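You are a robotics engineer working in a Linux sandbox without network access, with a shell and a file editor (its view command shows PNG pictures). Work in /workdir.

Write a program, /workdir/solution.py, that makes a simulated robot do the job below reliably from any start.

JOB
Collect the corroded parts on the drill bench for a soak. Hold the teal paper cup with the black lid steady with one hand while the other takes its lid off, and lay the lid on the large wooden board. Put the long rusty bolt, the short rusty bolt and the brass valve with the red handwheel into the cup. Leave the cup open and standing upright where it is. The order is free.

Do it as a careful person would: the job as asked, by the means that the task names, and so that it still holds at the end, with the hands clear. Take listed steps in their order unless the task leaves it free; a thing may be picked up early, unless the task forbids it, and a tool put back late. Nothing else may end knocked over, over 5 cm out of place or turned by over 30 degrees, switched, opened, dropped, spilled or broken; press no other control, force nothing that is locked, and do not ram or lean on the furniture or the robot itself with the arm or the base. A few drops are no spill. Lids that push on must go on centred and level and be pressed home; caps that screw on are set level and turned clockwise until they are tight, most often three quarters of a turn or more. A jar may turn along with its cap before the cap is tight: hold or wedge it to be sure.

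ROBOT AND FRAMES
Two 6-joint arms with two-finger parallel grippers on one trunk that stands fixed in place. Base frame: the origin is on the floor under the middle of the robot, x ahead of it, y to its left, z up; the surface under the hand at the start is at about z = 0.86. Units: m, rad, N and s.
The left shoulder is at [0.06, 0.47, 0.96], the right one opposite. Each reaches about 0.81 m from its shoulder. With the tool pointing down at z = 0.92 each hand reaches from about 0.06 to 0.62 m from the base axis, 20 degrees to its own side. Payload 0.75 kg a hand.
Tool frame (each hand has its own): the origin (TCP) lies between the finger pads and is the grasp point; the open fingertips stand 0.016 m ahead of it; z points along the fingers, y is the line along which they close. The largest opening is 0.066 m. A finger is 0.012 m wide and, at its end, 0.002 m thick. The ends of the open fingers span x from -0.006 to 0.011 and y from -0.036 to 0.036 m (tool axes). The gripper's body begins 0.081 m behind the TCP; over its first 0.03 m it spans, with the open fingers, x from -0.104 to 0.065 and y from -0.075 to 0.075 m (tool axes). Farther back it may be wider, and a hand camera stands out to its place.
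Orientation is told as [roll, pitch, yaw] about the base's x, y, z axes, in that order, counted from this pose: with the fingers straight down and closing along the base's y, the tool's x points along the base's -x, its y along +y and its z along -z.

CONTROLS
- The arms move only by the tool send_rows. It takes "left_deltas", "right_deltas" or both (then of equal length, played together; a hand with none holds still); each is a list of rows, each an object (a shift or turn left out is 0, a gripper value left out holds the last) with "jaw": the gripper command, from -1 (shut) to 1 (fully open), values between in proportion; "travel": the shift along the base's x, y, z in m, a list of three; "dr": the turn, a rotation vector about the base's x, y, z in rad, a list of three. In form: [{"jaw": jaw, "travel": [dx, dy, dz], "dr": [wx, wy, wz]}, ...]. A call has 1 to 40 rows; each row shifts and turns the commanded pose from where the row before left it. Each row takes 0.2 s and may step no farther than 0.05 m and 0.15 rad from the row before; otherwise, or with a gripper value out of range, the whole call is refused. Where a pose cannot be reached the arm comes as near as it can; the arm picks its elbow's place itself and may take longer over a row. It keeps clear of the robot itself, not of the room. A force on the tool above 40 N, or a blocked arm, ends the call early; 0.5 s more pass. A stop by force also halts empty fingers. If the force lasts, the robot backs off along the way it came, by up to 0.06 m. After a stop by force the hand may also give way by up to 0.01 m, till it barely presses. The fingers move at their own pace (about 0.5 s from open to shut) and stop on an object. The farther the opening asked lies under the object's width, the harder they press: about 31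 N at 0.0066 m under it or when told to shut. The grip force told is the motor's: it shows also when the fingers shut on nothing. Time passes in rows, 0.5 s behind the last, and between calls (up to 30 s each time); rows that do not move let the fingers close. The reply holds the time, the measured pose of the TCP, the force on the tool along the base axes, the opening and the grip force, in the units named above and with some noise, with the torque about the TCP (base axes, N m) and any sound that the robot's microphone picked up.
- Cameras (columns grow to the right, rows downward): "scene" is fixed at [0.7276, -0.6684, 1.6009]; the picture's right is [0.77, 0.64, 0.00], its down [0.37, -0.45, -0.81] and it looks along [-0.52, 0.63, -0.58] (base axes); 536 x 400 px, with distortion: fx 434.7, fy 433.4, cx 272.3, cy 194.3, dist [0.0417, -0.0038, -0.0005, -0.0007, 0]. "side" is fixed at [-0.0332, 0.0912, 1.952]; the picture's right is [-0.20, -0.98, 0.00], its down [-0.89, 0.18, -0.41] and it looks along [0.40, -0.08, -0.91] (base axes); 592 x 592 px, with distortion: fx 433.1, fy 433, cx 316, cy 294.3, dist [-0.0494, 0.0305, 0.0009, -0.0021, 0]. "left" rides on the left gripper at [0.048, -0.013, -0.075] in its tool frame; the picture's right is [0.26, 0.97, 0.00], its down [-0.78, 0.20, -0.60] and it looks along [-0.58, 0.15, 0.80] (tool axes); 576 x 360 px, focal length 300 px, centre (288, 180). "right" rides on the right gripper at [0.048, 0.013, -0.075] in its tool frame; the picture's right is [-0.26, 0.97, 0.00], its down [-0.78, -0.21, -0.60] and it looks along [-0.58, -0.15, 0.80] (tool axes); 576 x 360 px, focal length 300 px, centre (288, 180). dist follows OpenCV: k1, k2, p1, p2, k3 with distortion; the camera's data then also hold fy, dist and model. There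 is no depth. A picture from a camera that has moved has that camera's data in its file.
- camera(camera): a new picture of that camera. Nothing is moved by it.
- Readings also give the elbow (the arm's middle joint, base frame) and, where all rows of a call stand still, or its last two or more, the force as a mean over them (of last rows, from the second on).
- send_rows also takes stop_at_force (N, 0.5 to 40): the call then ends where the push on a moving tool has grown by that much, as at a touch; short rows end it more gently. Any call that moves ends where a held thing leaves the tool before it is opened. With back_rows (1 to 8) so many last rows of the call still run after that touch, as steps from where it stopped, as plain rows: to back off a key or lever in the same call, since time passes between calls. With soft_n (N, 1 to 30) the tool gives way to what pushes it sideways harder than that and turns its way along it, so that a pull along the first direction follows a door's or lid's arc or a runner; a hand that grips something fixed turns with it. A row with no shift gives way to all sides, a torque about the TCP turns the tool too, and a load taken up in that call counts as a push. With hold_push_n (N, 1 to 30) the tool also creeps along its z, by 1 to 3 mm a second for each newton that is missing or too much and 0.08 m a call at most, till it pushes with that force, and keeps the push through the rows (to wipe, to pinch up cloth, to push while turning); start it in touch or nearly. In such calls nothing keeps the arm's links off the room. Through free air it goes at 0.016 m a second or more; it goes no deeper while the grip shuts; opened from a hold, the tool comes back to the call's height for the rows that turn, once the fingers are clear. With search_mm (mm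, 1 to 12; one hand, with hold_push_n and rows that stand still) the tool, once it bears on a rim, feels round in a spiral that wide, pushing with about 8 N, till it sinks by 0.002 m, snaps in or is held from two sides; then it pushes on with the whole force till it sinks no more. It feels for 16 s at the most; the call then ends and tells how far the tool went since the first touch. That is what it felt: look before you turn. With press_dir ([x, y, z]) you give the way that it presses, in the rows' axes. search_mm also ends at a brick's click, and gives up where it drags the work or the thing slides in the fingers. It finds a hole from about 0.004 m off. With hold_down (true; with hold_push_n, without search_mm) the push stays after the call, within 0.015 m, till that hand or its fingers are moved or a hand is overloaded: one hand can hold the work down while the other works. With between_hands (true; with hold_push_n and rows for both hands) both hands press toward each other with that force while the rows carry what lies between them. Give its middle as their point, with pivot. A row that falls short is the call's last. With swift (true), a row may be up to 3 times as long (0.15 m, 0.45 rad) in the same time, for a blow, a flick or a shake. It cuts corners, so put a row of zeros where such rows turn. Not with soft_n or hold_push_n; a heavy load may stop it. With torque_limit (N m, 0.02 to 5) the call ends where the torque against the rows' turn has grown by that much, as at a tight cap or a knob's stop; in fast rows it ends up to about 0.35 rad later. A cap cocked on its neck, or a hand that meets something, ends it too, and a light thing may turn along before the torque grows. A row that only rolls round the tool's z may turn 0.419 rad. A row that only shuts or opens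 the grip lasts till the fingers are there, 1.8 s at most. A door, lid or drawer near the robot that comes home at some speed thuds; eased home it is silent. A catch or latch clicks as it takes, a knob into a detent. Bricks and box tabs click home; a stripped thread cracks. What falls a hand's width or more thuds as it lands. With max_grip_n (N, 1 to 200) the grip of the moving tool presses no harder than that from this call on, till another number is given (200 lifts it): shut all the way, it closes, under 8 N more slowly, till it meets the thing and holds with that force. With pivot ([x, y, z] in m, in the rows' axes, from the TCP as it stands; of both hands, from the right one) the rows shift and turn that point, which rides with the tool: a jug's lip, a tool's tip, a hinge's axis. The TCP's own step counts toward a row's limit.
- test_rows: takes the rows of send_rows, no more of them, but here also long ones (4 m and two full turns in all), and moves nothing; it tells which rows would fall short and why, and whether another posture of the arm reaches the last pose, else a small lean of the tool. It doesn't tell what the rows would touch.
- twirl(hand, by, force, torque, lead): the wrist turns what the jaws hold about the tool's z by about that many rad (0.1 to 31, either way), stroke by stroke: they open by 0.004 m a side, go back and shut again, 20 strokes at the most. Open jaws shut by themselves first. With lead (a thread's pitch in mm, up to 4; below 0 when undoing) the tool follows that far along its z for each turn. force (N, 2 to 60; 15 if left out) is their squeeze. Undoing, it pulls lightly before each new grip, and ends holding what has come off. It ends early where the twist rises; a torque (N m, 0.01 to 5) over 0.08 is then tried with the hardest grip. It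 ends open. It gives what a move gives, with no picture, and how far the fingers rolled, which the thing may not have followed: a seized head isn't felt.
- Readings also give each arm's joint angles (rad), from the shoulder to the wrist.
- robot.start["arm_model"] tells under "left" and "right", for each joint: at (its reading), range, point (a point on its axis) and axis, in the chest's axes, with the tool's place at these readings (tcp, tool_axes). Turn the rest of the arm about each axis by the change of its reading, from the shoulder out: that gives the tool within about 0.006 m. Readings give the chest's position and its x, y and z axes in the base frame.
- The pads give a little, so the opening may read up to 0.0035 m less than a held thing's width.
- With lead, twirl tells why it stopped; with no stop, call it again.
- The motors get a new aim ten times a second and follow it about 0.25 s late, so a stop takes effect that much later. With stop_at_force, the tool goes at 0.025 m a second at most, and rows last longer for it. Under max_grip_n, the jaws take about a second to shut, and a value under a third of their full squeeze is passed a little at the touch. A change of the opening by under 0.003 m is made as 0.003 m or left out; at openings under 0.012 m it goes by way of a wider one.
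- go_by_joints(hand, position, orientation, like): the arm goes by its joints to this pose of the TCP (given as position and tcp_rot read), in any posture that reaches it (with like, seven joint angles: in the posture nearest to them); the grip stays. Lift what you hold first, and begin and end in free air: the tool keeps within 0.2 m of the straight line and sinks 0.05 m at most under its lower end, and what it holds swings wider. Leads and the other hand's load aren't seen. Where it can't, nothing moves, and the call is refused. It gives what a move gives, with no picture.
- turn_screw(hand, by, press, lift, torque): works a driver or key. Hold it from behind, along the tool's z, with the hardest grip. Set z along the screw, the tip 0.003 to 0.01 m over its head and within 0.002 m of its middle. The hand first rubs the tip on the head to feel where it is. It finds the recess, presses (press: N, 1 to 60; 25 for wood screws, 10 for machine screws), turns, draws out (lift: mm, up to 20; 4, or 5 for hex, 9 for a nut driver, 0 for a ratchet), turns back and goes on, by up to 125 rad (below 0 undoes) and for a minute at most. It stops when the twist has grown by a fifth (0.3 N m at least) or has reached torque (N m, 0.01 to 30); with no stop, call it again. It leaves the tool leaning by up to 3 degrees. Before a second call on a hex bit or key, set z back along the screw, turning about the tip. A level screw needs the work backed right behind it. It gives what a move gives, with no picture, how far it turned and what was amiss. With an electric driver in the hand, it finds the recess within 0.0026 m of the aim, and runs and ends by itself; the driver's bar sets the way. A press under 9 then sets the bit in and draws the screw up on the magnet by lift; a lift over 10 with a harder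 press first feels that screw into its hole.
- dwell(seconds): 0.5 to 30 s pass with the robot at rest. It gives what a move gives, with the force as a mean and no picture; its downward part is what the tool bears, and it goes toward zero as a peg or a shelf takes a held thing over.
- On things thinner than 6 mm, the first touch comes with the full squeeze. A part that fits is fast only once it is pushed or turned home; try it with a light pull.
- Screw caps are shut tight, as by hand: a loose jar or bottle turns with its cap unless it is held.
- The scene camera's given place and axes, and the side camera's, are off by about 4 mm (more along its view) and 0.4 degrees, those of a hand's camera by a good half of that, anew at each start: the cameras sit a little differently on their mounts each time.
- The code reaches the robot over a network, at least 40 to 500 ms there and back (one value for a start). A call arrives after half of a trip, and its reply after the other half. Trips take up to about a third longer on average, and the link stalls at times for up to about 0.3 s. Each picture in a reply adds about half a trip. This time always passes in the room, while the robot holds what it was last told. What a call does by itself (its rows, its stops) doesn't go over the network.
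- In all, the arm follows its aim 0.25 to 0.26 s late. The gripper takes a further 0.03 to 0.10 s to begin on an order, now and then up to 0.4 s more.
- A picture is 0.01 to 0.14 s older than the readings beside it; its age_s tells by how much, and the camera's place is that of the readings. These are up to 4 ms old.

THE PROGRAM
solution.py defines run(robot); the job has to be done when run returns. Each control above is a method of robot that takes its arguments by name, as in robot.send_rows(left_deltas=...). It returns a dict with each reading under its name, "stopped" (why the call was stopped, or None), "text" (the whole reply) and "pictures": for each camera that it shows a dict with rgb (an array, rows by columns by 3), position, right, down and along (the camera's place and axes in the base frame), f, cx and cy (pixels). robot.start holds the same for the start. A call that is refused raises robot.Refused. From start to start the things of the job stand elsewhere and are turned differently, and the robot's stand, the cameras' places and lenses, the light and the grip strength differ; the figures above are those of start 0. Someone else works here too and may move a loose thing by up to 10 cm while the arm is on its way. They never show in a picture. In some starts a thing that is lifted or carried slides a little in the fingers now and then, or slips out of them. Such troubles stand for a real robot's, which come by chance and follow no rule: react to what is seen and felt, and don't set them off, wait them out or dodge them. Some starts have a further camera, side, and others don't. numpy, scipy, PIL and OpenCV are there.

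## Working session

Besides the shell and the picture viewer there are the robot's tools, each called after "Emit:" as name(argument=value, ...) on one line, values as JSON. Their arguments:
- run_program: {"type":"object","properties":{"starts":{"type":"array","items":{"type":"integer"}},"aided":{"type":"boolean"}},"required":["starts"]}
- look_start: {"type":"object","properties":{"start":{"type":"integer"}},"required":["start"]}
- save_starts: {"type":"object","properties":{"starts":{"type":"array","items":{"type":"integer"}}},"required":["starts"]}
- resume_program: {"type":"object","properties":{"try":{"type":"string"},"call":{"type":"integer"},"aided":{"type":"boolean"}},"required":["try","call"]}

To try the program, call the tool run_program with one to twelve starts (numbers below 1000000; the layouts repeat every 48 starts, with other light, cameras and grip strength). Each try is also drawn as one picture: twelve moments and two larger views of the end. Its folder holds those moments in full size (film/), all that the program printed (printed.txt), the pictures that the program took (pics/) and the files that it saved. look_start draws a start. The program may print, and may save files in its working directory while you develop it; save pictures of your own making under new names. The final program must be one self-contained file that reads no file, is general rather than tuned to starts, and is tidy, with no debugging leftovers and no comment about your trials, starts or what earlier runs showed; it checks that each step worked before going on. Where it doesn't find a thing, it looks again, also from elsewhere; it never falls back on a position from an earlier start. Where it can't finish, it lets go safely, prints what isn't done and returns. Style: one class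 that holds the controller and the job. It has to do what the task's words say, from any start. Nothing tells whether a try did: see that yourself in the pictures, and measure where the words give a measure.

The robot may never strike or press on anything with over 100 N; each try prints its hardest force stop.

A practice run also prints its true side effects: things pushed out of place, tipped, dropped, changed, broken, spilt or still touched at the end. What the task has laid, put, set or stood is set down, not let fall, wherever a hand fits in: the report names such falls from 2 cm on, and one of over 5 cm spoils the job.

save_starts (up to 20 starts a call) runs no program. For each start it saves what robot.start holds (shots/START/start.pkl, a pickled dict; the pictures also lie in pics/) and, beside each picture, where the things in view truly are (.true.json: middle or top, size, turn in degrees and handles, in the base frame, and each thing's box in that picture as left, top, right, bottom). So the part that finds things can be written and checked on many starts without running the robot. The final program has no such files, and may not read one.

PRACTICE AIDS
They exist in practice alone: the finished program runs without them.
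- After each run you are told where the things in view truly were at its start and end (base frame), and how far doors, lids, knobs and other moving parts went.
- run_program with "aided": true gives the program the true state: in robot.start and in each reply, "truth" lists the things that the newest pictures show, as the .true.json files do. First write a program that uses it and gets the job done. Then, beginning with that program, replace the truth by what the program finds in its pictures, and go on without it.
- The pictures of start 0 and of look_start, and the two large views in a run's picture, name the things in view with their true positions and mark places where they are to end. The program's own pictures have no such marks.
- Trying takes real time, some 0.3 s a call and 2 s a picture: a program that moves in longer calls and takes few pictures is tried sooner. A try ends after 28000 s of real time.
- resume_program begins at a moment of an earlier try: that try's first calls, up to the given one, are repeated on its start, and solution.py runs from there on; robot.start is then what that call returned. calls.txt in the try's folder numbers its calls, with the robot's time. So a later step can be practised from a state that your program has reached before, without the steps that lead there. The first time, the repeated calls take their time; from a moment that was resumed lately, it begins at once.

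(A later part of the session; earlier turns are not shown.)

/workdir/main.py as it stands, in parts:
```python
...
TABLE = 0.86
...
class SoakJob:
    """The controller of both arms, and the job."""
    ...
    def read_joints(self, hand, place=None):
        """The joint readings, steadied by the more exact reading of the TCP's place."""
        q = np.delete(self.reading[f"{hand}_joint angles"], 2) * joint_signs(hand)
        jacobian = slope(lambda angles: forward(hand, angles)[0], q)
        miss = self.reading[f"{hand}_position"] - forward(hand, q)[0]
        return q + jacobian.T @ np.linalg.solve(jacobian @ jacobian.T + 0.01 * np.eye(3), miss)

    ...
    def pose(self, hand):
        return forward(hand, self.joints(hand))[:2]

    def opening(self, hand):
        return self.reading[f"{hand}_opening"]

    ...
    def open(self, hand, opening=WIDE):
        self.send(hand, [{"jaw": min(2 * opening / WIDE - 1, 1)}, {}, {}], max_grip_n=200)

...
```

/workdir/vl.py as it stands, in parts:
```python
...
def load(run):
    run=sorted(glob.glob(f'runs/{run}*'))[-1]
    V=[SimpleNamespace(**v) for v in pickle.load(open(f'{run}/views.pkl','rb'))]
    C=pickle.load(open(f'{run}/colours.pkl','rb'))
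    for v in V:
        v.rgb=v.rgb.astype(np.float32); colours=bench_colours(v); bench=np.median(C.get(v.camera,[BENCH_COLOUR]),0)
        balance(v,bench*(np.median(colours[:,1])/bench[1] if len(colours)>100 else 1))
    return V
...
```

```bash
cd /workdir && for r in $(ls -d runs/* | tail -2); do grep -vE "sight|<calib|<rest" $r/log.txt | sed -E 's/  +/ /g; s/\. / /g; s/\.\]/]/g' | cut -c1-130; done
```

```text
 33 58 >32 z 32.3 lead 75.2 aside 1.8 q [-1262 292 2256] aim-q [ 2 -0 -12 6 8 -5] F [-4 10 6] 0.066
 35 61 >28 z 25.8 lead 45.8 aside -0.9 q [-1200 355 2172] aim-q [ -0 -2 -16 -1 1 10] F [-4 11 5] 0.066
 36 62 >28 z 27.8 lead 44.5 aside -0.7 q [-1202 354 2163] aim-q [ -3 -32 -12 12 5 -10] F [ 0 1 -11] 0.066
 38 65 >28 z 29.0 lead 12.5 aside 0.5 q [-1148 407 2062] aim-q [ 2 -3 -10 12 -1 -6] F [-8 11 5] 0.066
 40 69 closed l [362,47,889] F [-2 6 4] op 0.0587 11.0 cup[387,46,941]y-87t0 lid[387,47,1032]y-87t0
 41 70 >26 z 28.8 lead 10.3 aside 1.7 q [-1145 414 2058] aim-q [-1 -1 2 -3 -1 -2] F [-1 2 6] 0.0588
 42 71 >26 z 28.7 lead 10.4 aside 1.7 q [-1145 414 2058] aim-q [ -1 1 2 -10 -5 0] F [1 2 7] 0.0588
 43 72 >26 z 28.5 lead 10.7 aside 1.7 q [-1147 414 2057] aim-q [ 1 4 4 -6 -9 -9] F [-0 4 8] 0.0588
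 44 74 >26 z 28.3 lead 10.5 aside 1.7 q [-1146 414 2057] aim-q [ 3 7 5 5 -11 -7] F [-1 1 10] 0.0588
 44 74 <hold_cup() True from 24 cup[387,45,941]y-87t0 lid[387,45,1032]y-87t0
 45 75 >26 z 28.1 lead 13.8 aside 0.5 q [-1143 418 2058] aim-q [ -1 10 5 -13 4 8] F [-1 1 12] 0.0588
 46 76 >26 z 27.7 lead 14.5 aside -0.0 q [-1147 419 2058] aim-q [ -1 11 5 -16 -2 10] F [ 3 -1 10] 0.0588
 47 78 >26 z 27.2 lead 15.0 aside -0.5 q [-1148 420 2058] aim-q [ 4 12 5 -11 -10 -0] F [-1 3 10] 0.0588
 49 81 >27 z 23.7 lead 17.4 aside -3.5 q [-1147 414 2055] aim-q [ 3 -38 -8 18 2 -17] F [ -0 1 -10] 0.066
 50 83 >27 z 26.4 lead 17.7 aside -0.1 q [-1151 410 2057] aim-q [ 1 -39 3 18 7 -17] F [ 6 -13 -8] 0.066
 51 84 >27 z 27.7 lead 17.2 aside -0.9 q [-1149 408 2058] aim-q [ 3 -37 4 14 12 -16] F [ 5 -11 -9] 0.066
 54 88 closed l [361,49,889] F [ 3 -9 -0] op 0.058 12.0 cup[388,47,942]y-86t0 lid[388,48,1033]y-86t0
 55 90 >26 z 27.7 lead 18.7 aside -2.1 q [-1147 405 2071] aim-q [ 1 2 -6 -9 7 9] F [ 1 -3 6] 0.058
 56 91 >26 z 27.2 lead 17.7 aside -2.6 q [-1147 408 2066] aim-q [ 0 5 -14 -14 6 12] F [-6 11 8] 0.058
 56 91 <regrip_cup() True from 44 cup[388,48,941]y-86t0 lid[388,48,1032]y-86t0
 56 91 held z 27.2 lead 15.0 aside 0.0 q [-1147 408 2066] aim-q [ 0 5 -14 -14 6 12] F [-6 11 8] 0.058
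 56 91 play [array([ -2., -34., -11., -3., -2., -3]), array([ 2., -4., 2., 3., 2., 3])]
 57 112 dwelt z 27.2 lead 13.2 aside -0.1 q [-1146 414 2059] aim-q [ 0 -0 -6 -7 3 7] F [-1 4 5] 0.058
 59 115 >24 z 23.8 lead 13.4 aside 0.1 q [-1146 421 2059] aim-q [-0 -1 2 4 7 -4] F [-1 -0 4] 0.066
 60 117 >24 z 20.5 lead 32.8 aside -1.5 q [-1175 394 2125] aim-q [ -6 -41 2 -7 8 3] F [ 6 -12 -9] 0.066
 62 120 >24 z 26.7 lead 75.9 aside -1.1 q [-1255 315 2242] aim-q [ -2 -37 7 9 7 -16] F [ 6 -11 -10] 0.066
 63 122 <release_cup() None from 57 cup[390,47,941]y-86t0 lid[390,47,1032]y-86t0
 68 130 >32 z 33.7 lead 75.3 aside 0.0 q [-1255 298 2243] aim-q [ 2 1 -15 3 9 1] F [-4 11 5] 0.066
 70 134 >28 z 27.2 lead 44.8 aside 0.1 q [-1196 365 2149] aim-q [ 2 -1 -14 1 -1 3] F [-6 11 3] 0.066
 72 137 >28 z 28.2 lead 13.3 aside 0.8 q [-1143 415 2044] aim-q [ 3 1 -12 5 4 -7] F [-6 12 4] 0.066
 74 140 closed l [365,45,889] F [-5 6 3] op 0.0585 11.7 cup[391,44,941]y-87t0 lid[392,44,1032]y-87t0
 75 142 >26 z 28.4 lead 11.9 aside 1.7 q [-1142 419 2042] aim-q [ 1 3 -1 -4 6 -3] F [ 1 -2 7] 0.0585
 76 143 >26 z 28.2 lead 12.1 aside 1.3 q [-1144 420 2038] aim-q [ -1 8 -11 2 5 -6] F [-5 10 9] 0.0587
 77 145 >26 z 28.2 lead 11.5 aside 1.5 q [-1144 422 2037] aim-q [ 3 11 -10 3 -6 -8] F [-6 9 10] 0.0587
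 78 146 >26 z 27.9 lead 11.2 aside 1.8 q [-1144 423 2037] aim-q [ 3 12 4 -0 -9 -7] F [-2 2 11] 0.0587
 78 146 <hold_cup() True from 63 cup[392,43,941]y-87t0 lid[392,43,1032]y-87t0
 79 147 >25 z 27.8 lead 14.4 aside 0.2 q [-1142 425 2037] aim-q [ 2 17 4 -0 5 -8] F [-1 2 12] 0.0587
 80 149 >25 z 27.7 lead 14.5 aside 0.0 q [-1145 427 2036] aim-q [-1 16 5 -3 -1 -6] F [ 1 2 12] 0.0585
 81 150 >25 z 27.6 lead 14.6 aside -0.1 q [-1145 428 2037] aim-q [ 4 15 5 -4 -10 2] F [-2 3 11] 0.0587
 82 152 >25 z 26.3 lead 14.3 aside -0.3 q [-1142 429 2037] aim-q [ 2 14 5 -9 -9 -2] F [-2 2 14] 0.0581
 84 155 >27 z 22.5 lead 15.3 aside -1.8 q [-1141 429 2028] aim-q [ 1 -45 -3 17 0 -13] F [ 0 -1 -10] 0.066
 85 157 >27 z 29.2 lead 14.0 aside 0.9 q [-1141 418 2029] aim-q [ 1 -45 9 13 6 -15] F [ 6 -14 -9] 0.066
 86 158 >27 z 26.6 lead 17.5 aside -2.4 q [-1141 415 2043] aim-q [ 1 -41 3 -3 7 2] F [ 7 -14 -8] 0.066
 87 160 >27 z 29.0 lead 14.8 aside -2.8 q [-1140 415 2031] aim-q [ 1 -1 -6 17 5 -11] F [-5 13 5] 0.066
 89 163 closed l [368,45,889] F [-3 7 4] op 0.0587 13.1 cup[394,44,941]y-87t0 lid[394,44,1032]y-87t0
 90 165 >27 z 28.8 lead 13.1 aside -1.9 q [-1141 422 2026] aim-q [ 1 -2 2 18 2 -17] F [-2 7 5] 0.0585
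 91 166 >27 z 28.6 lead 13.1 aside -2.0 q [-1141 422 2025] aim-q [ 1 1 4 -1 -4 -16] F [-4 5 7] 0.0585
 92 167 >27 z 28.7 lead 13.1 aside -1.9 q [-1141 422 2025] aim-q [ 0 4 5 2 -6 2] F [ 2 -5 8] 0.0585
 93 168 >27 z 28.6 lead 13.1 aside -2.0 q [-1141 422 2026] aim-q [-0 6 6 -4 -7 -4] F [-2 2 8] 0.0585
 93 168 <regrip_cup() True from 78 cup[395,44,941]y-87t0 lid[395,43,1032]y-87t0
 93 168 held z 28.6 lead 15.0 aside 0.0 q [-1141 422 2026] aim-q [-0 6 6 -4 -7 -4] F [-2 2 8] 0.0585
 94 189 dwelt z 28.5 lead 14.7 aside -0.1 q [-1140 422 2025] aim-q [-1 6 6 -4 -5 -6] F [0 1 9] 0.0585
 96 193 >22 z 17.9 lead 36.6 aside -1.2 q [-1169 403 2092] aim-q [ -5 -42 6 6 11 -3] F [ 7 -13 -9] 0.066
 98 197 >22 z 22.8 lead 78.7 aside -0.4 q [-1248 322 2220] aim-q [ -1 -36 1 -0 9 -4] F [ 5 -12 -8] 0.066
 99 198 <release_cup() None from 94 cup[395,44,941]y-87t0 lid[395,44,1032]y-87t0
104 206 >32 z 33.8 lead 74.3 aside 3.4 q [-1242 307 2220] aim-q [ -1 2 -9 6 16 -14] F [-5 10 6] 0.066
106 210 >28 z 25.0 lead 45.7 aside 0.9 q [-1187 378 2132] aim-q [ 2 -3 -13 -2 3 3] F [-6 10 5] 0.066
107 211 >28 z 26.4 lead 45.4 aside 0.1 q [-1187 375 2130] aim-q [ 1 -35 -12 -1 7 -0] F [ -1 -1 -11] 0.066
108 212 >28 z 27.6 lead 44.9 aside -1.8 q [-1188 375 2129] aim-q [ 2 -36 -11 16 1 -10] F [ 1 0 -9] 0.066
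109 214 >28 z 28.2 lead 44.8 aside 1.4 q [-1188 374 2131] aim-q [ 3 -37 2 6 -2 -5] F [ 4 -13 -9] 0.066
111 217 >28 z 26.9 lead 13.7 aside 0.6 q [-1137 429 2024] aim-q [ 5 -6 -11 3 -2 5] F [-6 12 4] 0.066
113 220 closed l [370,42,888] F [-3 5 5] op 0.0587 11.7 cup[396,42,942]y-89t0 lid[396,42,1033]y-89t0
114 222 >26 z 26.9 lead 12.5 aside 1.5 q [-1136 433 2022] aim-q [ 4 -1 -0 2 0 -6] F [-0 4 6] 0.0587
114 222 <hold_cup() True from 99 cup[396,42,941]y-89t0 lid[396,42,1032]y-89t0
115 223 >24 z 26.8 lead 15.1 aside -0.1 q [-1137 434 2023] aim-q [ 5 5 2 12 1 -11] F [ 2 -2 9] 0.0587
116 224 >24 z 26.8 lead 15.1 aside -0.1 q [-1137 435 2025] aim-q [ 5 10 0 11 -3 -11] F [ 1 -2 10] 0.0587
117 226 >24 z 26.7 lead 14.8 aside -0.1 q [-1136 435 2024] aim-q [ 5 14 -12 -6 -5 4] F [-6 10 9] 0.0587
118 227 >24 z 26.6 lead 13.6 aside 0.5 q [-1135 439 2019] aim-q [ 4 15 -8 -8 -5 5] F [-7 13 11] 0.0587
120 230 >27 z 24.1 lead 14.8 aside -2.5 q [-1135 435 2012] aim-q [ 3 -40 -8 14 1 -13] F [ -2 -0 -11] 0.066
121 232 >27 z 27.6 lead 14.7 aside -1.6 q [-1135 428 2014] aim-q [ 4 -38 3 23 5 -17] F [ 5 -9 -10] 0.066
124 236 closed l [371,45,888] F [ 4 -7 0] op 0.0583 12.1 cup[397,44,942]y-88t0 lid[397,44,1033]y-88t0
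125 238 >26 z 27.8 lead 15.1 aside -2.1 q [-1135 427 2018] aim-q [ 3 0 2 22 5 -15] F [-0 2 7] 0.0583
126 239 >26 z 27.5 lead 14.5 aside -0.3 q [-1136 432 2018] aim-q [-2 1 2 2 6 -3] F [ 2 -2 8] 0.0585
127 240 >26 z 27.1 lead 15.4 aside -0.8 q [-1138 431 2019] aim-q [ 0 2 1 -11 3 -3] F [0 1 6] 0.0585
128 242 >26 z 27.1 lead 15.3 aside -1.2 q [-1139 431 2015] aim-q [ 5 3 -8 0 -4 -14] F [-8 10 7] 0.0583
128 242 <regrip_cup() True from 114 cup[397,43,941]y-88t0 lid[397,43,1032]y-88t0
128 242 held z 27.1 lead 15.0 aside -0.0 q [-1139 431 2015] aim-q [ 5 3 -8 0 -4 -14] F [-8 10 7] 0.0583
129 262 dwelt z 27.0 lead 13.0 aside -0.0 q [-1136 435 2007] aim-q [ 2 -0 -0 4 0 -12] F [-2 2 6] 0.0583
131 265 >24 z 23.9 lead 13.8 aside -1.4 q [-1136 439 2008] aim-q [ 2 -3 -1 18 2 -14] F [-3 4 3] 0.066
132 267 >24 z 20.9 lead 33.6 aside -0.6 q [-1166 410 2075] aim-q [ -5 -41 2 2 10 -3] F [ 7 -12 -8] 0.066
134 271 >25 z 27.4 lead 77.3 aside 0.6 q [-1247 327 2196] aim-q [ 2 -34 4 20 6 -22] F [ 7 -12 -9] 0.066
135 273 <release_cup() None from 129 cup[399,42,941]y-87t0 lid[399,42,1032]y-87t0
135 273 END ['valve', 'long bolt', 'short bolt'] cpu10 cup[399,42,941]y-87t0 lid[399,42,1032]y-87t0 valve[283,-367,888]y-75t0 long
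 33 52 >32 z 30.8 lead 75.2 aside 2.5 q [-1161 101 2585] aim-q [ 4 -1 -7 12 12 -11] F [-5 11 6] 0.066
 35 54 >28 z 28.1 lead 44.5 aside -0.1 q [-1080 164 2501] aim-q [ -1 2 -11 3 6 -5] F [-8 10 4] 0.066
 37 57 >28 z 25.3 lead 13.6 aside 0.6 q [-1025 227 2401] aim-q [ 4 -4 -11 5 -2 -0] F [-8 11 4] 0.066
 38 58 >28 z 25.5 lead 12.4 aside -0.1 q [-1018 227 2399] aim-q [ -1 -32 -9 -8 4 8] F [ -1 -2 -10] 0.066
 39 59 >28 z 25.9 lead 13.7 aside -0.6 q [-1027 226 2400] aim-q [ 2 -37 3 9 2 -4] F [ 8 -8 -10] 0.066
 40 60 >28 z 28.6 lead 13.1 aside 0.9 q [-1025 220 2400] aim-q [ 4 -35 3 11 -1 -9] F [ 4 -10 -9] 0.066
 42 63 closed l [357,148,889] F [ 3 -6 -1] op 0.0582 12.0 cup[357,129,942]y-52t0 lid[357,130,1032]y-52t0
 43 64 >27 z 29.0 lead 13.5 aside 1.1 q [-1021 218 2406] aim-q [-0 4 2 6 6 -6] F [ 1 -1 9] 0.0582
 44 66 >27 z 28.7 lead 13.4 aside 1.6 q [-1020 220 2407] aim-q [-1 8 1 -1 6 -9] F [-2 1 11] 0.0582
 45 67 >27 z 28.2 lead 12.5 aside 1.6 q [-1022 225 2403] aim-q [ 1 7 -8 -3 0 -8] F [-7 10 12] 0.0582
 46 68 >27 z 28.3 lead 12.5 aside 1.5 q [-1021 224 2403] aim-q [ 3 -25 5 -4 -4 2] F [ 4 -10 -0] 0.0582
 46 68 <hold_cup() True from 24 cup[357,128,941]y-52t0 lid[357,128,1032]y-52t0
 47 69 >26 z 28.2 lead 14.8 aside 0.1 q [-1018 226 2406] aim-q [-0 4 3 -7 5 -1] F [ 1 -4 10] 0.0582
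 48 70 >26 z 28.2 lead 13.8 aside 0.1 q [-1021 229 2401] aim-q [-2 7 -8 -5 5 -2] F [-6 11 11] 0.0582
 49 71 >26 z 28.1 lead 13.5 aside 0.2 q [-1022 233 2400] aim-q [-2 8 5 5 -3 -8] F [-1 1 11] 0.0582
 50 72 >26 z 28.0 lead 13.3 aside 0.1 q [-1020 233 2401] aim-q [ 1 7 8 0 -11 -8] F [ 0 -4 10] 0.0582
 52 75 >27 z 21.7 lead 16.9 aside -1.0 q [-1021 234 2404] aim-q [ 2 -39 -10 4 -4 4] F [ -1 3 -10] 0.066
 53 76 >27 z 28.8 lead 15.7 aside 0.4 q [-1018 214 2402] aim-q [ 2 -32 -8 10 7 -5] F [ -1 -1 -10] 0.066
 54 77 >27 z 28.2 lead 14.8 aside 0.2 q [-1014 220 2403] aim-q [-2 -2 3 -5 11 2] F [ 3 -4 8] 0.066
 57 81 closed l [358,148,888] F [-0 1 4] op 0.0582 11.6 cup[359,128,941]y-52t0 lid[359,128,1032]y-52t0
 58 82 >26 z 28.2 lead 15.0 aside -1.3 q [-1016 220 2403] aim-q [ -1 7 3 14 12 -13] F [-3 4 9] 0.0582
 59 84 >26 z 28.2 lead 14.0 aside -0.7 q [-1016 226 2403] aim-q [ -1 10 5 10 8 -11] F [-1 3 10] 0.0585
 60 85 >26 z 27.9 lead 13.9 aside -0.8 q [-1016 228 2403] aim-q [-0 11 6 -6 -7 -2] F [-1 2 9] 0.0582
 61 86 >26 z 25.8 lead 14.6 aside -1.2 q [-1016 230 2402] aim-q [ 3 10 8 -3 -8 -8] F [-1 2 9] 0.058
 61 86 <regrip_cup() True from 46 cup[360,128,941]y-53t0 lid[360,128,1032]y-53t0
 61 86 held z 25.8 lead 15.0 aside 0.0 q [-1016 230 2402] aim-q [ 3 10 8 -3 -8 -8] F [-1 2 9] 0.058
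 61 86 play [array([ -2., -26., -11., -3., -2., -3]), array([ 2., -3., 2., 3., 2., 3])]
 62 107 dwelt z 24.7 lead 15.1 aside -0.8 q [-1016 232 2402] aim-q [ 2 8 9 3 -6 -12] F [-1 1 9] 0.0577
 64 110 >20 z 18.2 lead 36.4 aside -2.0 q [-1049 209 2466] aim-q [ -5 -28 8 -6 7 2] F [ 9 -10 -6] 0.066
 66 114 >22 z 19.8 lead 78.0 aside -1.3 q [-1138 131 2591] aim-q [ -7 -30 3 -11 9 9] F [ 7 -10 -10] 0.066
 67 115 <release_cup() None from 62 cup[360,129,941]y-53t0 lid[360,129,1032]y-53t0
 72 122 >32 z 33.5 lead 74.8 aside -1.1 q [-1145 99 2583] aim-q [ -2 2 -14 -2 12 -1] F [-5 9 6] 0.066
 74 125 >28 z 27.4 lead 44.0 aside 0.1 q [-1079 176 2487] aim-q [ 4 -3 -8 11 -4 -6] F [-7 10 4] 0.066
 75 126 >28 z 26.1 lead 43.8 aside -0.3 q [-1072 175 2488] aim-q [ -2 -28 7 9 6 -8] F [ 5 -9 -10] 0.066
 76 127 >28 z 25.8 lead 45.8 aside -2.3 q [-1075 174 2496] aim-q [ -4 -32 4 1 4 -6] F [ 8 -10 -9] 0.066
 77 128 >28 z 28.3 lead 45.6 aside 0.1 q [-1076 168 2495] aim-q [ -5 -29 -14 -1 -0 5] F [ -3 2 -11] 0.066
 79 131 >28 z 28.0 lead 12.8 aside -0.0 q [-1013 224 2391] aim-q [ -0 -2 -13 1 4 -1] F [-8 10 2] 0.066
 81 134 closed l [362,146,889] F [-5 6 3] op 0.0582 11.3 cup[361,128,941]y-53t0 lid[361,128,1032]y-53t0
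 82 135 >26 z 28.2 lead 11.4 aside 1.1 q [-1011 228 2388] aim-q [-2 3 3 1 9 -4] F [ 1 -2 8] 0.0582
 83 136 >26 z 28.0 lead 11.2 aside 1.1 q [-1013 233 2389] aim-q [-3 6 3 -9 5 -2] F [ 3 -1 9] 0.0585
 84 138 >26 z 27.4 lead 12.0 aside 0.9 q [-1017 233 2389] aim-q [ 1 7 3 0 -7 -5] F [0 4 9] 0.0585
 84 138 <hold_cup() True from 67 cup[361,128,941]y-53t0 lid[361,128,1032]y-53t0
 85 139 >25 z 27.1 lead 14.0 aside 0.4 q [-1016 239 2388] aim-q [ 0 11 5 -2 2 -6] F [-1 -0 14] 0.0585
 86 140 >25 z 26.4 lead 14.3 aside 0.1 q [-1019 242 2388] aim-q [-1 11 6 -2 -5 -6] F [ 1 3 13] 0.0582
 88 143 >27 z 23.8 lead 16.2 aside -0.4 q [-1018 238 2389] aim-q [ -2 -31 -11 -3 3 -0] F [ -0 -2 -10] 0.066
 89 144 >27 z 25.7 lead 15.7 aside -1.0 q [-1018 234 2388] aim-q [ -1 -33 -10 3 7 -5] F [ 1 1 -8] 0.066
 92 148 closed l [362,146,888] F [-1 1 -8] op 0.0575 11.6 cup[362,128,943]y-53t0 lid[362,129,1034]y-53t0
 93 149 >25 z 26.1 lead 14.2 aside -0.6 q [-1019 241 2386] aim-q [-1 -4 2 2 -0 1] F [ 4 -3 8] 0.0575
 93 149 <regrip_cup() True from 84 cup[362,128,941]y-53t1 lid[362,129,1032]y-53t1
 93 149 held z 26.1 lead 15.0 aside 0.0 q [-1019 241 2386] aim-q [-1 -4 2 2 -0 1] F [ 4 -3 8] 0.0575
 94 170 dwelt z 25.5 lead 15.8 aside 0.3 q [-1022 242 2388] aim-q [ 2 -6 0 5 -4 -4] F [1 0 4] 0.0575
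 96 172 >24 z 24.4 lead 16.3 aside -0.6 q [-1021 242 2388] aim-q [ 1 -1 1 14 6 -13] F [-0 0 5] 0.066
 97 174 >24 z 23.3 lead 35.4 aside -1.3 q [-1055 212 2448] aim-q [ -6 -30 5 -6 9 -3] F [ 9 -10 -9] 0.066
 99 178 >27 z 27.9 lead 74.3 aside -0.9 q [-1149 126 2567] aim-q [ -4 -24 4 3 14 -4] F [ 7 -10 -9] 0.066
100 179 <release_cup() None from 94 cup[362,128,941]y-54t0 lid[362,128,1032]y-54t0
105 186 >32 z 32.5 lead 75.3 aside -0.3 q [-1145 108 2577] aim-q [ 2 -2 -14 -0 6 -2] F [-5 9 6] 0.066
107 189 >28 z 28.6 lead 45.1 aside 0.3 q [-1075 171 2484] aim-q [ 3 1 -13 11 4 0] F [-7 10 4] 0.066
109 192 >28 z 26.7 lead 13.3 aside -0.0 q [-1011 233 2386] aim-q [ 2 -1 -14 2 -2 5] F [-9 9 3] 0.066
112 196 closed l [364,145,887] F [-6 5 4] op 0.0577 11.9 cup[363,127,941]y-54t0 lid[363,127,1032]y-54t0
113 197 >24 z 26.5 lead 11.6 aside 0.9 q [-1012 239 2381] aim-q [ 2 1 3 7 1 -6] F [-3 1 7] 0.0577
114 198 >24 z 26.3 lead 11.4 aside 0.8 q [-1011 241 2381] aim-q [ 1 3 3 -9 -5 -2] F [ 0 -1 6] 0.0577
115 199 >24 z 26.2 lead 11.5 aside 0.7 q [-1011 241 2381] aim-q [ -3 5 4 -13 -9 5] F [ 0 -1 9] 0.0577
116 200 >24 z 26.2 lead 11.4 aside 0.8 q [-1009 240 2381] aim-q [ -5 7 4 -22 -10 11] F [ 0 -3 10] 0.0577
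116 200 <hold_cup() True from 100 cup[363,126,941]y-54t0 lid[363,126,1032]y-54t0
117 201 >24 z 25.8 lead 14.6 aside 0.1 q [-1012 247 2382] aim-q [-2 9 4 5 -7 -6] F [-3 2 10] 0.058
118 202 >24 z 25.0 lead 14.0 aside 0.4 q [-1009 248 2379] aim-q [ 1 10 -8 4 -7 -7] F [-7 9 12] 0.0577
120 205 >27 z 23.8 lead 14.8 aside 0.2 q [-1006 241 2375] aim-q [ -2 -31 -10 0 6 1] F [ -2 1 -11] 0.066
121 207 >27 z 25.8 lead 13.7 aside 0.5 q [-1005 239 2373] aim-q [ -3 -34 -8 3 11 -3] F [ 0 -1 -8] 0.066
124 210 closed l [366,143,888] F [ 0 -2 -8] op 0.0577 12.2 cup[364,125,943]y-54t0 lid[364,125,1034]y-54t0
125 212 >26 z 25.9 lead 12.0 aside 1.3 q [-1006 248 2371] aim-q [-3 -6 2 -5 1 4] F [ 1 -4 5] 0.0577
125 212 <regrip_cup() True from 116 cup[364,124,941]y-54t1 lid[363,125,1032]y-54t1
125 212 held z 25.9 lead 15.0 aside -0.0 q [-1006 248 2371] aim-q [-3 -6 2 -5 1 4] F [ 1 -4 5] 0.0577
126 232 dwelt z 25.8 lead 15.4 aside -0.5 q [-1005 247 2373] aim-q [-3 -5 1 -5 2 3] F [1 0 3] 0.0577
128 235 >24 z 24.5 lead 16.0 aside -1.3 q [-1005 247 2373] aim-q [-4 -1 0 5 7 -6] F [-2 1 5] 0.066
129 237 >25 z 22.8 lead 35.6 aside -1.4 q [-1038 217 2436] aim-q [ -6 -31 4 -6 11 -8] F [ 8 -10 -9] 0.066
131 240 >27 z 27.6 lead 72.7 aside -0.0 q [-1122 132 2559] aim-q [ -8 -28 2 -13 12 12] F [ 6 -10 -9] 0.066
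132 242 <release_cup() None from 126 cup[365,125,941]y-54t0 lid[365,125,1032]y-54t0
132 242 END ['valve', 'long bolt', 'short bolt'] cpu9 cup[365,125,941]y-54t0 lid[365,125,1032]y-54t0 valve[262,-293,888]y-86t0 lon
```

```bash
cd /workdir && cat > t61.py <<'EOF'
from devrun import *
for run in sorted(glob.glob('runs/061*'))+sorted(glob.glob('runs/058*'))[:4]:
    out=[]
    for f in sorted(glob.glob(run+'/snap*.pkl'),key=lambda f:int(f.split('snap')[1][:-4])):
        d=pickle.load(open(f,'rb')); j=SoakJob.__new__(SoakJob); vars(j).update(d)
        if not j.cup_held: continue
        p,R=j.pose('left'); 
        out.append(f"{f.split('snap')[1][:-4]}: z{1000*(p[2]-TABLE):.0f} op{1000*j.opening('left'):.1f} F{j.reading['left_grasp_force']:.0f} l{1000*(j.aim['left']-j.read_joints('left'))[1]:.0f}")
    print(run[5:],' | '.join(out))
EOF
python t61.py
```

```text
061_start126 78: z29 op58.5 F12 l-2 | 114: z28 op58.5 F12 l-2 | 172: z25 op62.2 F15 l7 | 207: z25 op63.4 F15 l6 | 244: z25 op63.2 F15 l6
061_start127 80: z27 op58.5 F12 l9 | 114: z26 op58.0 F13 l-1 | 164: z27 op62.3 F16 l-2 | 205: z27 op64.0 F14 l-2 | 235: z27 op63.8 F15 l-2
061_start129 75: z29 op57.7 F13 l-29 | 113: z28 op57.7 F12 l-20 | 171: z26 op62.1 F16 l4 | 217: z26 op63.7 F16 l6 | 251: z26 op63.7 F16 l6
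061_start130 78: z26 op58.3 F13 l8 | 115: z25 op57.8 F13 l5 | 177: z27 op62.4 F16 l-15 | 212: z27 op63.7 F14 l-16 | 248: z27 op63.7 F14 l-15
061_start134 76: z27 op58.4 F12 l-1 | 109: z26 op58.4 F12 l-3 | 160: z26 op62.7 F16 l-5 | 195: z26 op63.7 F16 l-4 | 228: z26 op63.7 F15 l-5
061_start136 76: z27 op58.0 F13 l10 | 116: z26 op58.0 F12 l9 | 178: z25 op61.6 F15 l2 | 225: z25 op63.5 F16 l1
061_start137 81: z26 op58.4 F12 l8 | 116: z23 op57.6 F11 l4 | 171: z26 op61.2 F16 l1 | 210: z26 op63.6 F14 l1 | 243: z26 op63.6 F13 l-0
061_start138 82: z26 op57.7 F12 l10 | 117: z25 op57.7 F12 l4 | 225: z25 op61.6 F14 l6 | 260: z25 op63.2 F16 l6 | 317: z24 op63.2 F16 l6
061_start139 79: z29 op58.9 F12 l8 | 115: z27 op58.6 F12 l7 | 167: z27 op60.6 F17 l-3 | 211: z26 op63.2 F15 l-4 | 244: z26 op63.5 F16 l-4
061_start141 77: z26 op58.4 F12 l11 | 110: z24 op57.7 F12 l10 | 158: z27 op62.6 F15 l3 | 195: z27 op63.7 F15 l3 | 233: z26 op63.7 F15 l2
058_start108 74: z27 op58.5 F12 l1 | 114: z27 op58.5 F12 l-0 | 162: z25 op61.6 F15 l-4 | 196: z25 op63.7 F16 l-5 | 223: z24 op63.4 F15 l-4
058_start109 74: z27 op58.2 F12 l-0 | 110: z26 op58.2 F12 l-1 | 171: z25 op62.0 F16 l-7 | 210: z23 op63.4 F12 l-7 | 241: z23 op63.4 F12 l-8
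058_start110 71: z27 op58.8 F12 l-0 | 134: z26 op58.5 F12 l-1 | 185: z24 op61.5 F16 l-0 | 218: z24 op63.6 F16 l-0 | 248: z24 op63.6 F15 l-0
058_start111 72: z27 op57.6 F14 l2 | 106: z27 op57.6 F13 l-1 | 158: z32 op62.3 F16 l2 | 191: z31 op64.4 F16 l2 | 248: z31 op64.4 F15 l-0
```

```bash
cd /workdir && cat > t61.py <<'EOF'
from devrun import *
for run in sorted(glob.glob('runs/061*'))+sorted(glob.glob('runs/058*111')):
    out=[]
    for f in sorted(glob.glob(run+'/snap*.pkl'),key=lambda f:int(f.split('snap')[1][:-4]))[1:]:
        d=pickle.load(open(f,'rb')); j=SoakJob.__new__(SoakJob); vars(j).update(d)
        if not j.cup_held: continue
        p,R=j.pose('left'); 
        out.append(f"{f.split('snap')[1][:-4]}: z{1000*(p[2]-TABLE):.0f} Fz{j.reading['left_contact_force'][2]:.0f} l{1000*(j.aim['left']-j.read_joints('left'))[1]:.0f}")
    print(run[5:],' | '.join(out),'STOPS',[' '.join(l.split()[:1]+l.split()[3:4]) for l in open(run+'/log.txt') if 'stopped' in l])
EOF
python t61.py; grep -h -B3 -A2 "stopped" runs/061*/log.txt | grep -vE "inhand|notice" | cut -c1-140
```

```text
061_start126 114: z28 Fz4 l-2 | 172: z25 Fz7 l7 | 207: z25 Fz7 l6 | 244: z25 Fz1 l6 STOPS ['225 send_rows']
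061_start127 114: z26 Fz6 l-1 | 164: z27 Fz3 l-2 | 205: z27 Fz4 l-2 | 235: z27 Fz3 l-2 STOPS []
061_start129 113: z28 Fz0 l-20 | 171: z26 Fz8 l4 | 217: z26 Fz7 l6 | 251: z26 Fz0 l6 STOPS ['232 send_rows']
061_start130 115: z25 Fz7 l5 | 177: z27 Fz0 l-15 | 212: z27 Fz-0 l-16 | 248: z27 Fz1 l-15 STOPS ['227 send_rows']
061_start134 109: z26 Fz4 l-3 | 160: z26 Fz4 l-5 | 195: z26 Fz3 l-4 | 228: z26 Fz4 l-5 STOPS []
061_start136 116: z26 Fz10 l9 | 178: z25 Fz8 l2 | 225: z25 Fz6 l1 STOPS ['244 go_by_joints']
061_start137 116: z23 Fz8 l4 | 171: z26 Fz4 l1 | 210: z26 Fz6 l1 | 243: z26 Fz5 l-0 STOPS []
061_start138 117: z25 Fz7 l4 | 225: z25 Fz-1 l6 | 260: z25 Fz-0 l6 | 317: z24 Fz0 l6 STOPS ['181 send_rows', '279 send_rows']
061_start139 115: z27 Fz9 l7 | 167: z27 Fz4 l-3 | 211: z26 Fz2 l-4 | 244: z26 Fz4 l-4 STOPS []
061_start141 110: z24 Fz8 l10 | 158: z27 Fz7 l3 | 195: z27 Fz7 l3 | 233: z26 Fz-0 l2 STOPS ['213 send_rows']
058_start111 106: z27 Fz0 l-1 | 158: z32 Fz3 l2 | 191: z31 Fz1 l2 | 248: z31 Fz0 l-0 STOPS ['89 send_rows', '206 send_rows', '210 send_rows', '228 send_rows']
224   393   closed r [260,-259,878] F [-8. -5. 28.] op 0.0286 8.0 cup[386,48,941]y-86t0 short bolt[272,-249,868]y-122t4
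225   394   NOTE send_rows stopped in row 1 (right hand): the force on the to []
227   398   closed r [259,-257,878] F [ 1. -0.  0.] op 0.0109 32.8 cup[386,48,941]y-86t0 short bolt[270,-246,868]y-123t3
229   402  <pick(right,short bolt) {end=3.14 roll=0.00 tilt=0.25 lean=0.00} from 207 cup[386,48,941]y-86t0 short bolt[285,-259,956]y-123t4
--
231   342   closed r [312,-220,878] F [-1. -4. 22.] op 0.0283 6.3 cup[461,123,941]y17t0 short bolt[317,-207,868]y-106t4
232   343   NOTE send_rows stopped in row 1 (right hand): the force on the to []
234   346   closed r [312,-220,879] F [ 1. -1.  2.] op 0.0109 24.5 cup[461,123,941]y17t0 short bolt[318,-207,868]y-107t4
--
226   377   closed r [304,-174,880] F [-5. -1. 18.] op 0.0324 6.5 cup[355,181,941]y107t0 short bolt[306,-181,868]y152t4
227   378   NOTE send_rows stopped in row 2 (right hand): the force on the to []
229   381   closed r [304,-174,880] F [-0. -2.  0.] op 0.0108 27.1 cup[355,181,941]y107t0 short bolt[306,-180,868]y152t3
231   385  <pick(right,short bolt) {end=3.14 roll=0.00 tilt=0.25 lean=0.00} from 212 cup[355,181,941]y107t0 short bolt[311,-173,958]y152t3
--
239   356   closed r [492,-224,879] F [-3. -1. 19.] op 0.0325 5.1 cup[422,63,941]y-60t0 short bolt[500,-224,868]y-161t4
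241   359   closed r [492,-224,879] F [-2.  0. 17.] op 0.0108 29.3 cup[422,63,941]y-60t0 short bolt[500,-223,868]y-161t4
243   363  <pick(right,short bolt) {end=3.14 roll=0.00 tilt=0.25 lean=0.00} from 225 cup[422,63,941]y-60t0 short bolt[474,-207,952]y-161t4
244   365   NOTE go_by_joints stopped (right hand): the held thing left the tool ['heard: thud'] [417,-69,1030] [39. 17. 81. 32. 57. 46.] [-
248   371  <put_in_cup({end=3.14 roll=0.00 tilt=0.25 lean=0.00}) False from 243 cup[422,63,941]y-60t0 short bolt[424,12,868]y-148t60
249   373  <free_from_part() True from 248 cup[422,63,941]y-60t0 short bolt[424,12,868]y-148t60
--
176   274   closed r [257,-321,880] F [-3. -9. 23.] op 0.0471 8.4 cup[363,122,941]y-51t0 valve[262,-293,888]y-86t0
180   279   closed r [256,-321,880] F [ -9. -11.  23.] op 0.0447 33.3 cup[363,122,941]y-51t0 valve[262,-293,888]y-86t0
181   280   NOTE send_rows stopped in row 1 (right hand): the force on the to []
183   284  <pick(right,valve) None from 163 cup[363,122,941]y-51t0 valve[262,-293,888]y-86t0
184   285  <free_from_part() True from 183 cup[363,122,941]y-51t0 valve[262,-293,888]y-86t0
--
275   442   closed r [491,-240,880] F [-13.  -8.  12.] op 0.0239 5.5 cup[363,123,941]y-51t0 short bolt[498,-244,868]y99t4
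277   445   closed r [491,-240,880] F [-10.  -6.  13.] op 0.0109 32.8 cup[363,123,941]y-51t0 short bolt[500,-244,868]y99t4
279   450   NOTE send_rows stopped in row 9 (right hand): the held thing left []
279   450  <pick(right,short bolt) None from 260 cup[363,123,941]y-51t0 short bolt[486,-168,868]y66t60
280   452  <free_from_part() True from 279 cup[363,123,941]y-51t0 short bolt[486,-168,868]y66t60
--
212   376   closed r [268,-358,878] F [-9. -3. 30.] op 0.0333 9.7 cup[356,26,941]y-81t0 short bolt[265,-351,868]y-81t4
213   377   NOTE send_rows stopped in row 2 (right hand): the force on the to []
215   380   closed r [267,-358,878] F [-4. -4.  2.] op 0.0109 32.2 cup[357,26,941]y-81t0 short bolt[263,-351,868]y-83t4
217   385  <pick(right,short bolt) {end=3.14 roll=0.00 tilt=0.25 lean=0.00} from 195 cup[357,26,941]y-81t0 short bolt[289,-358,956]y-82t4
```

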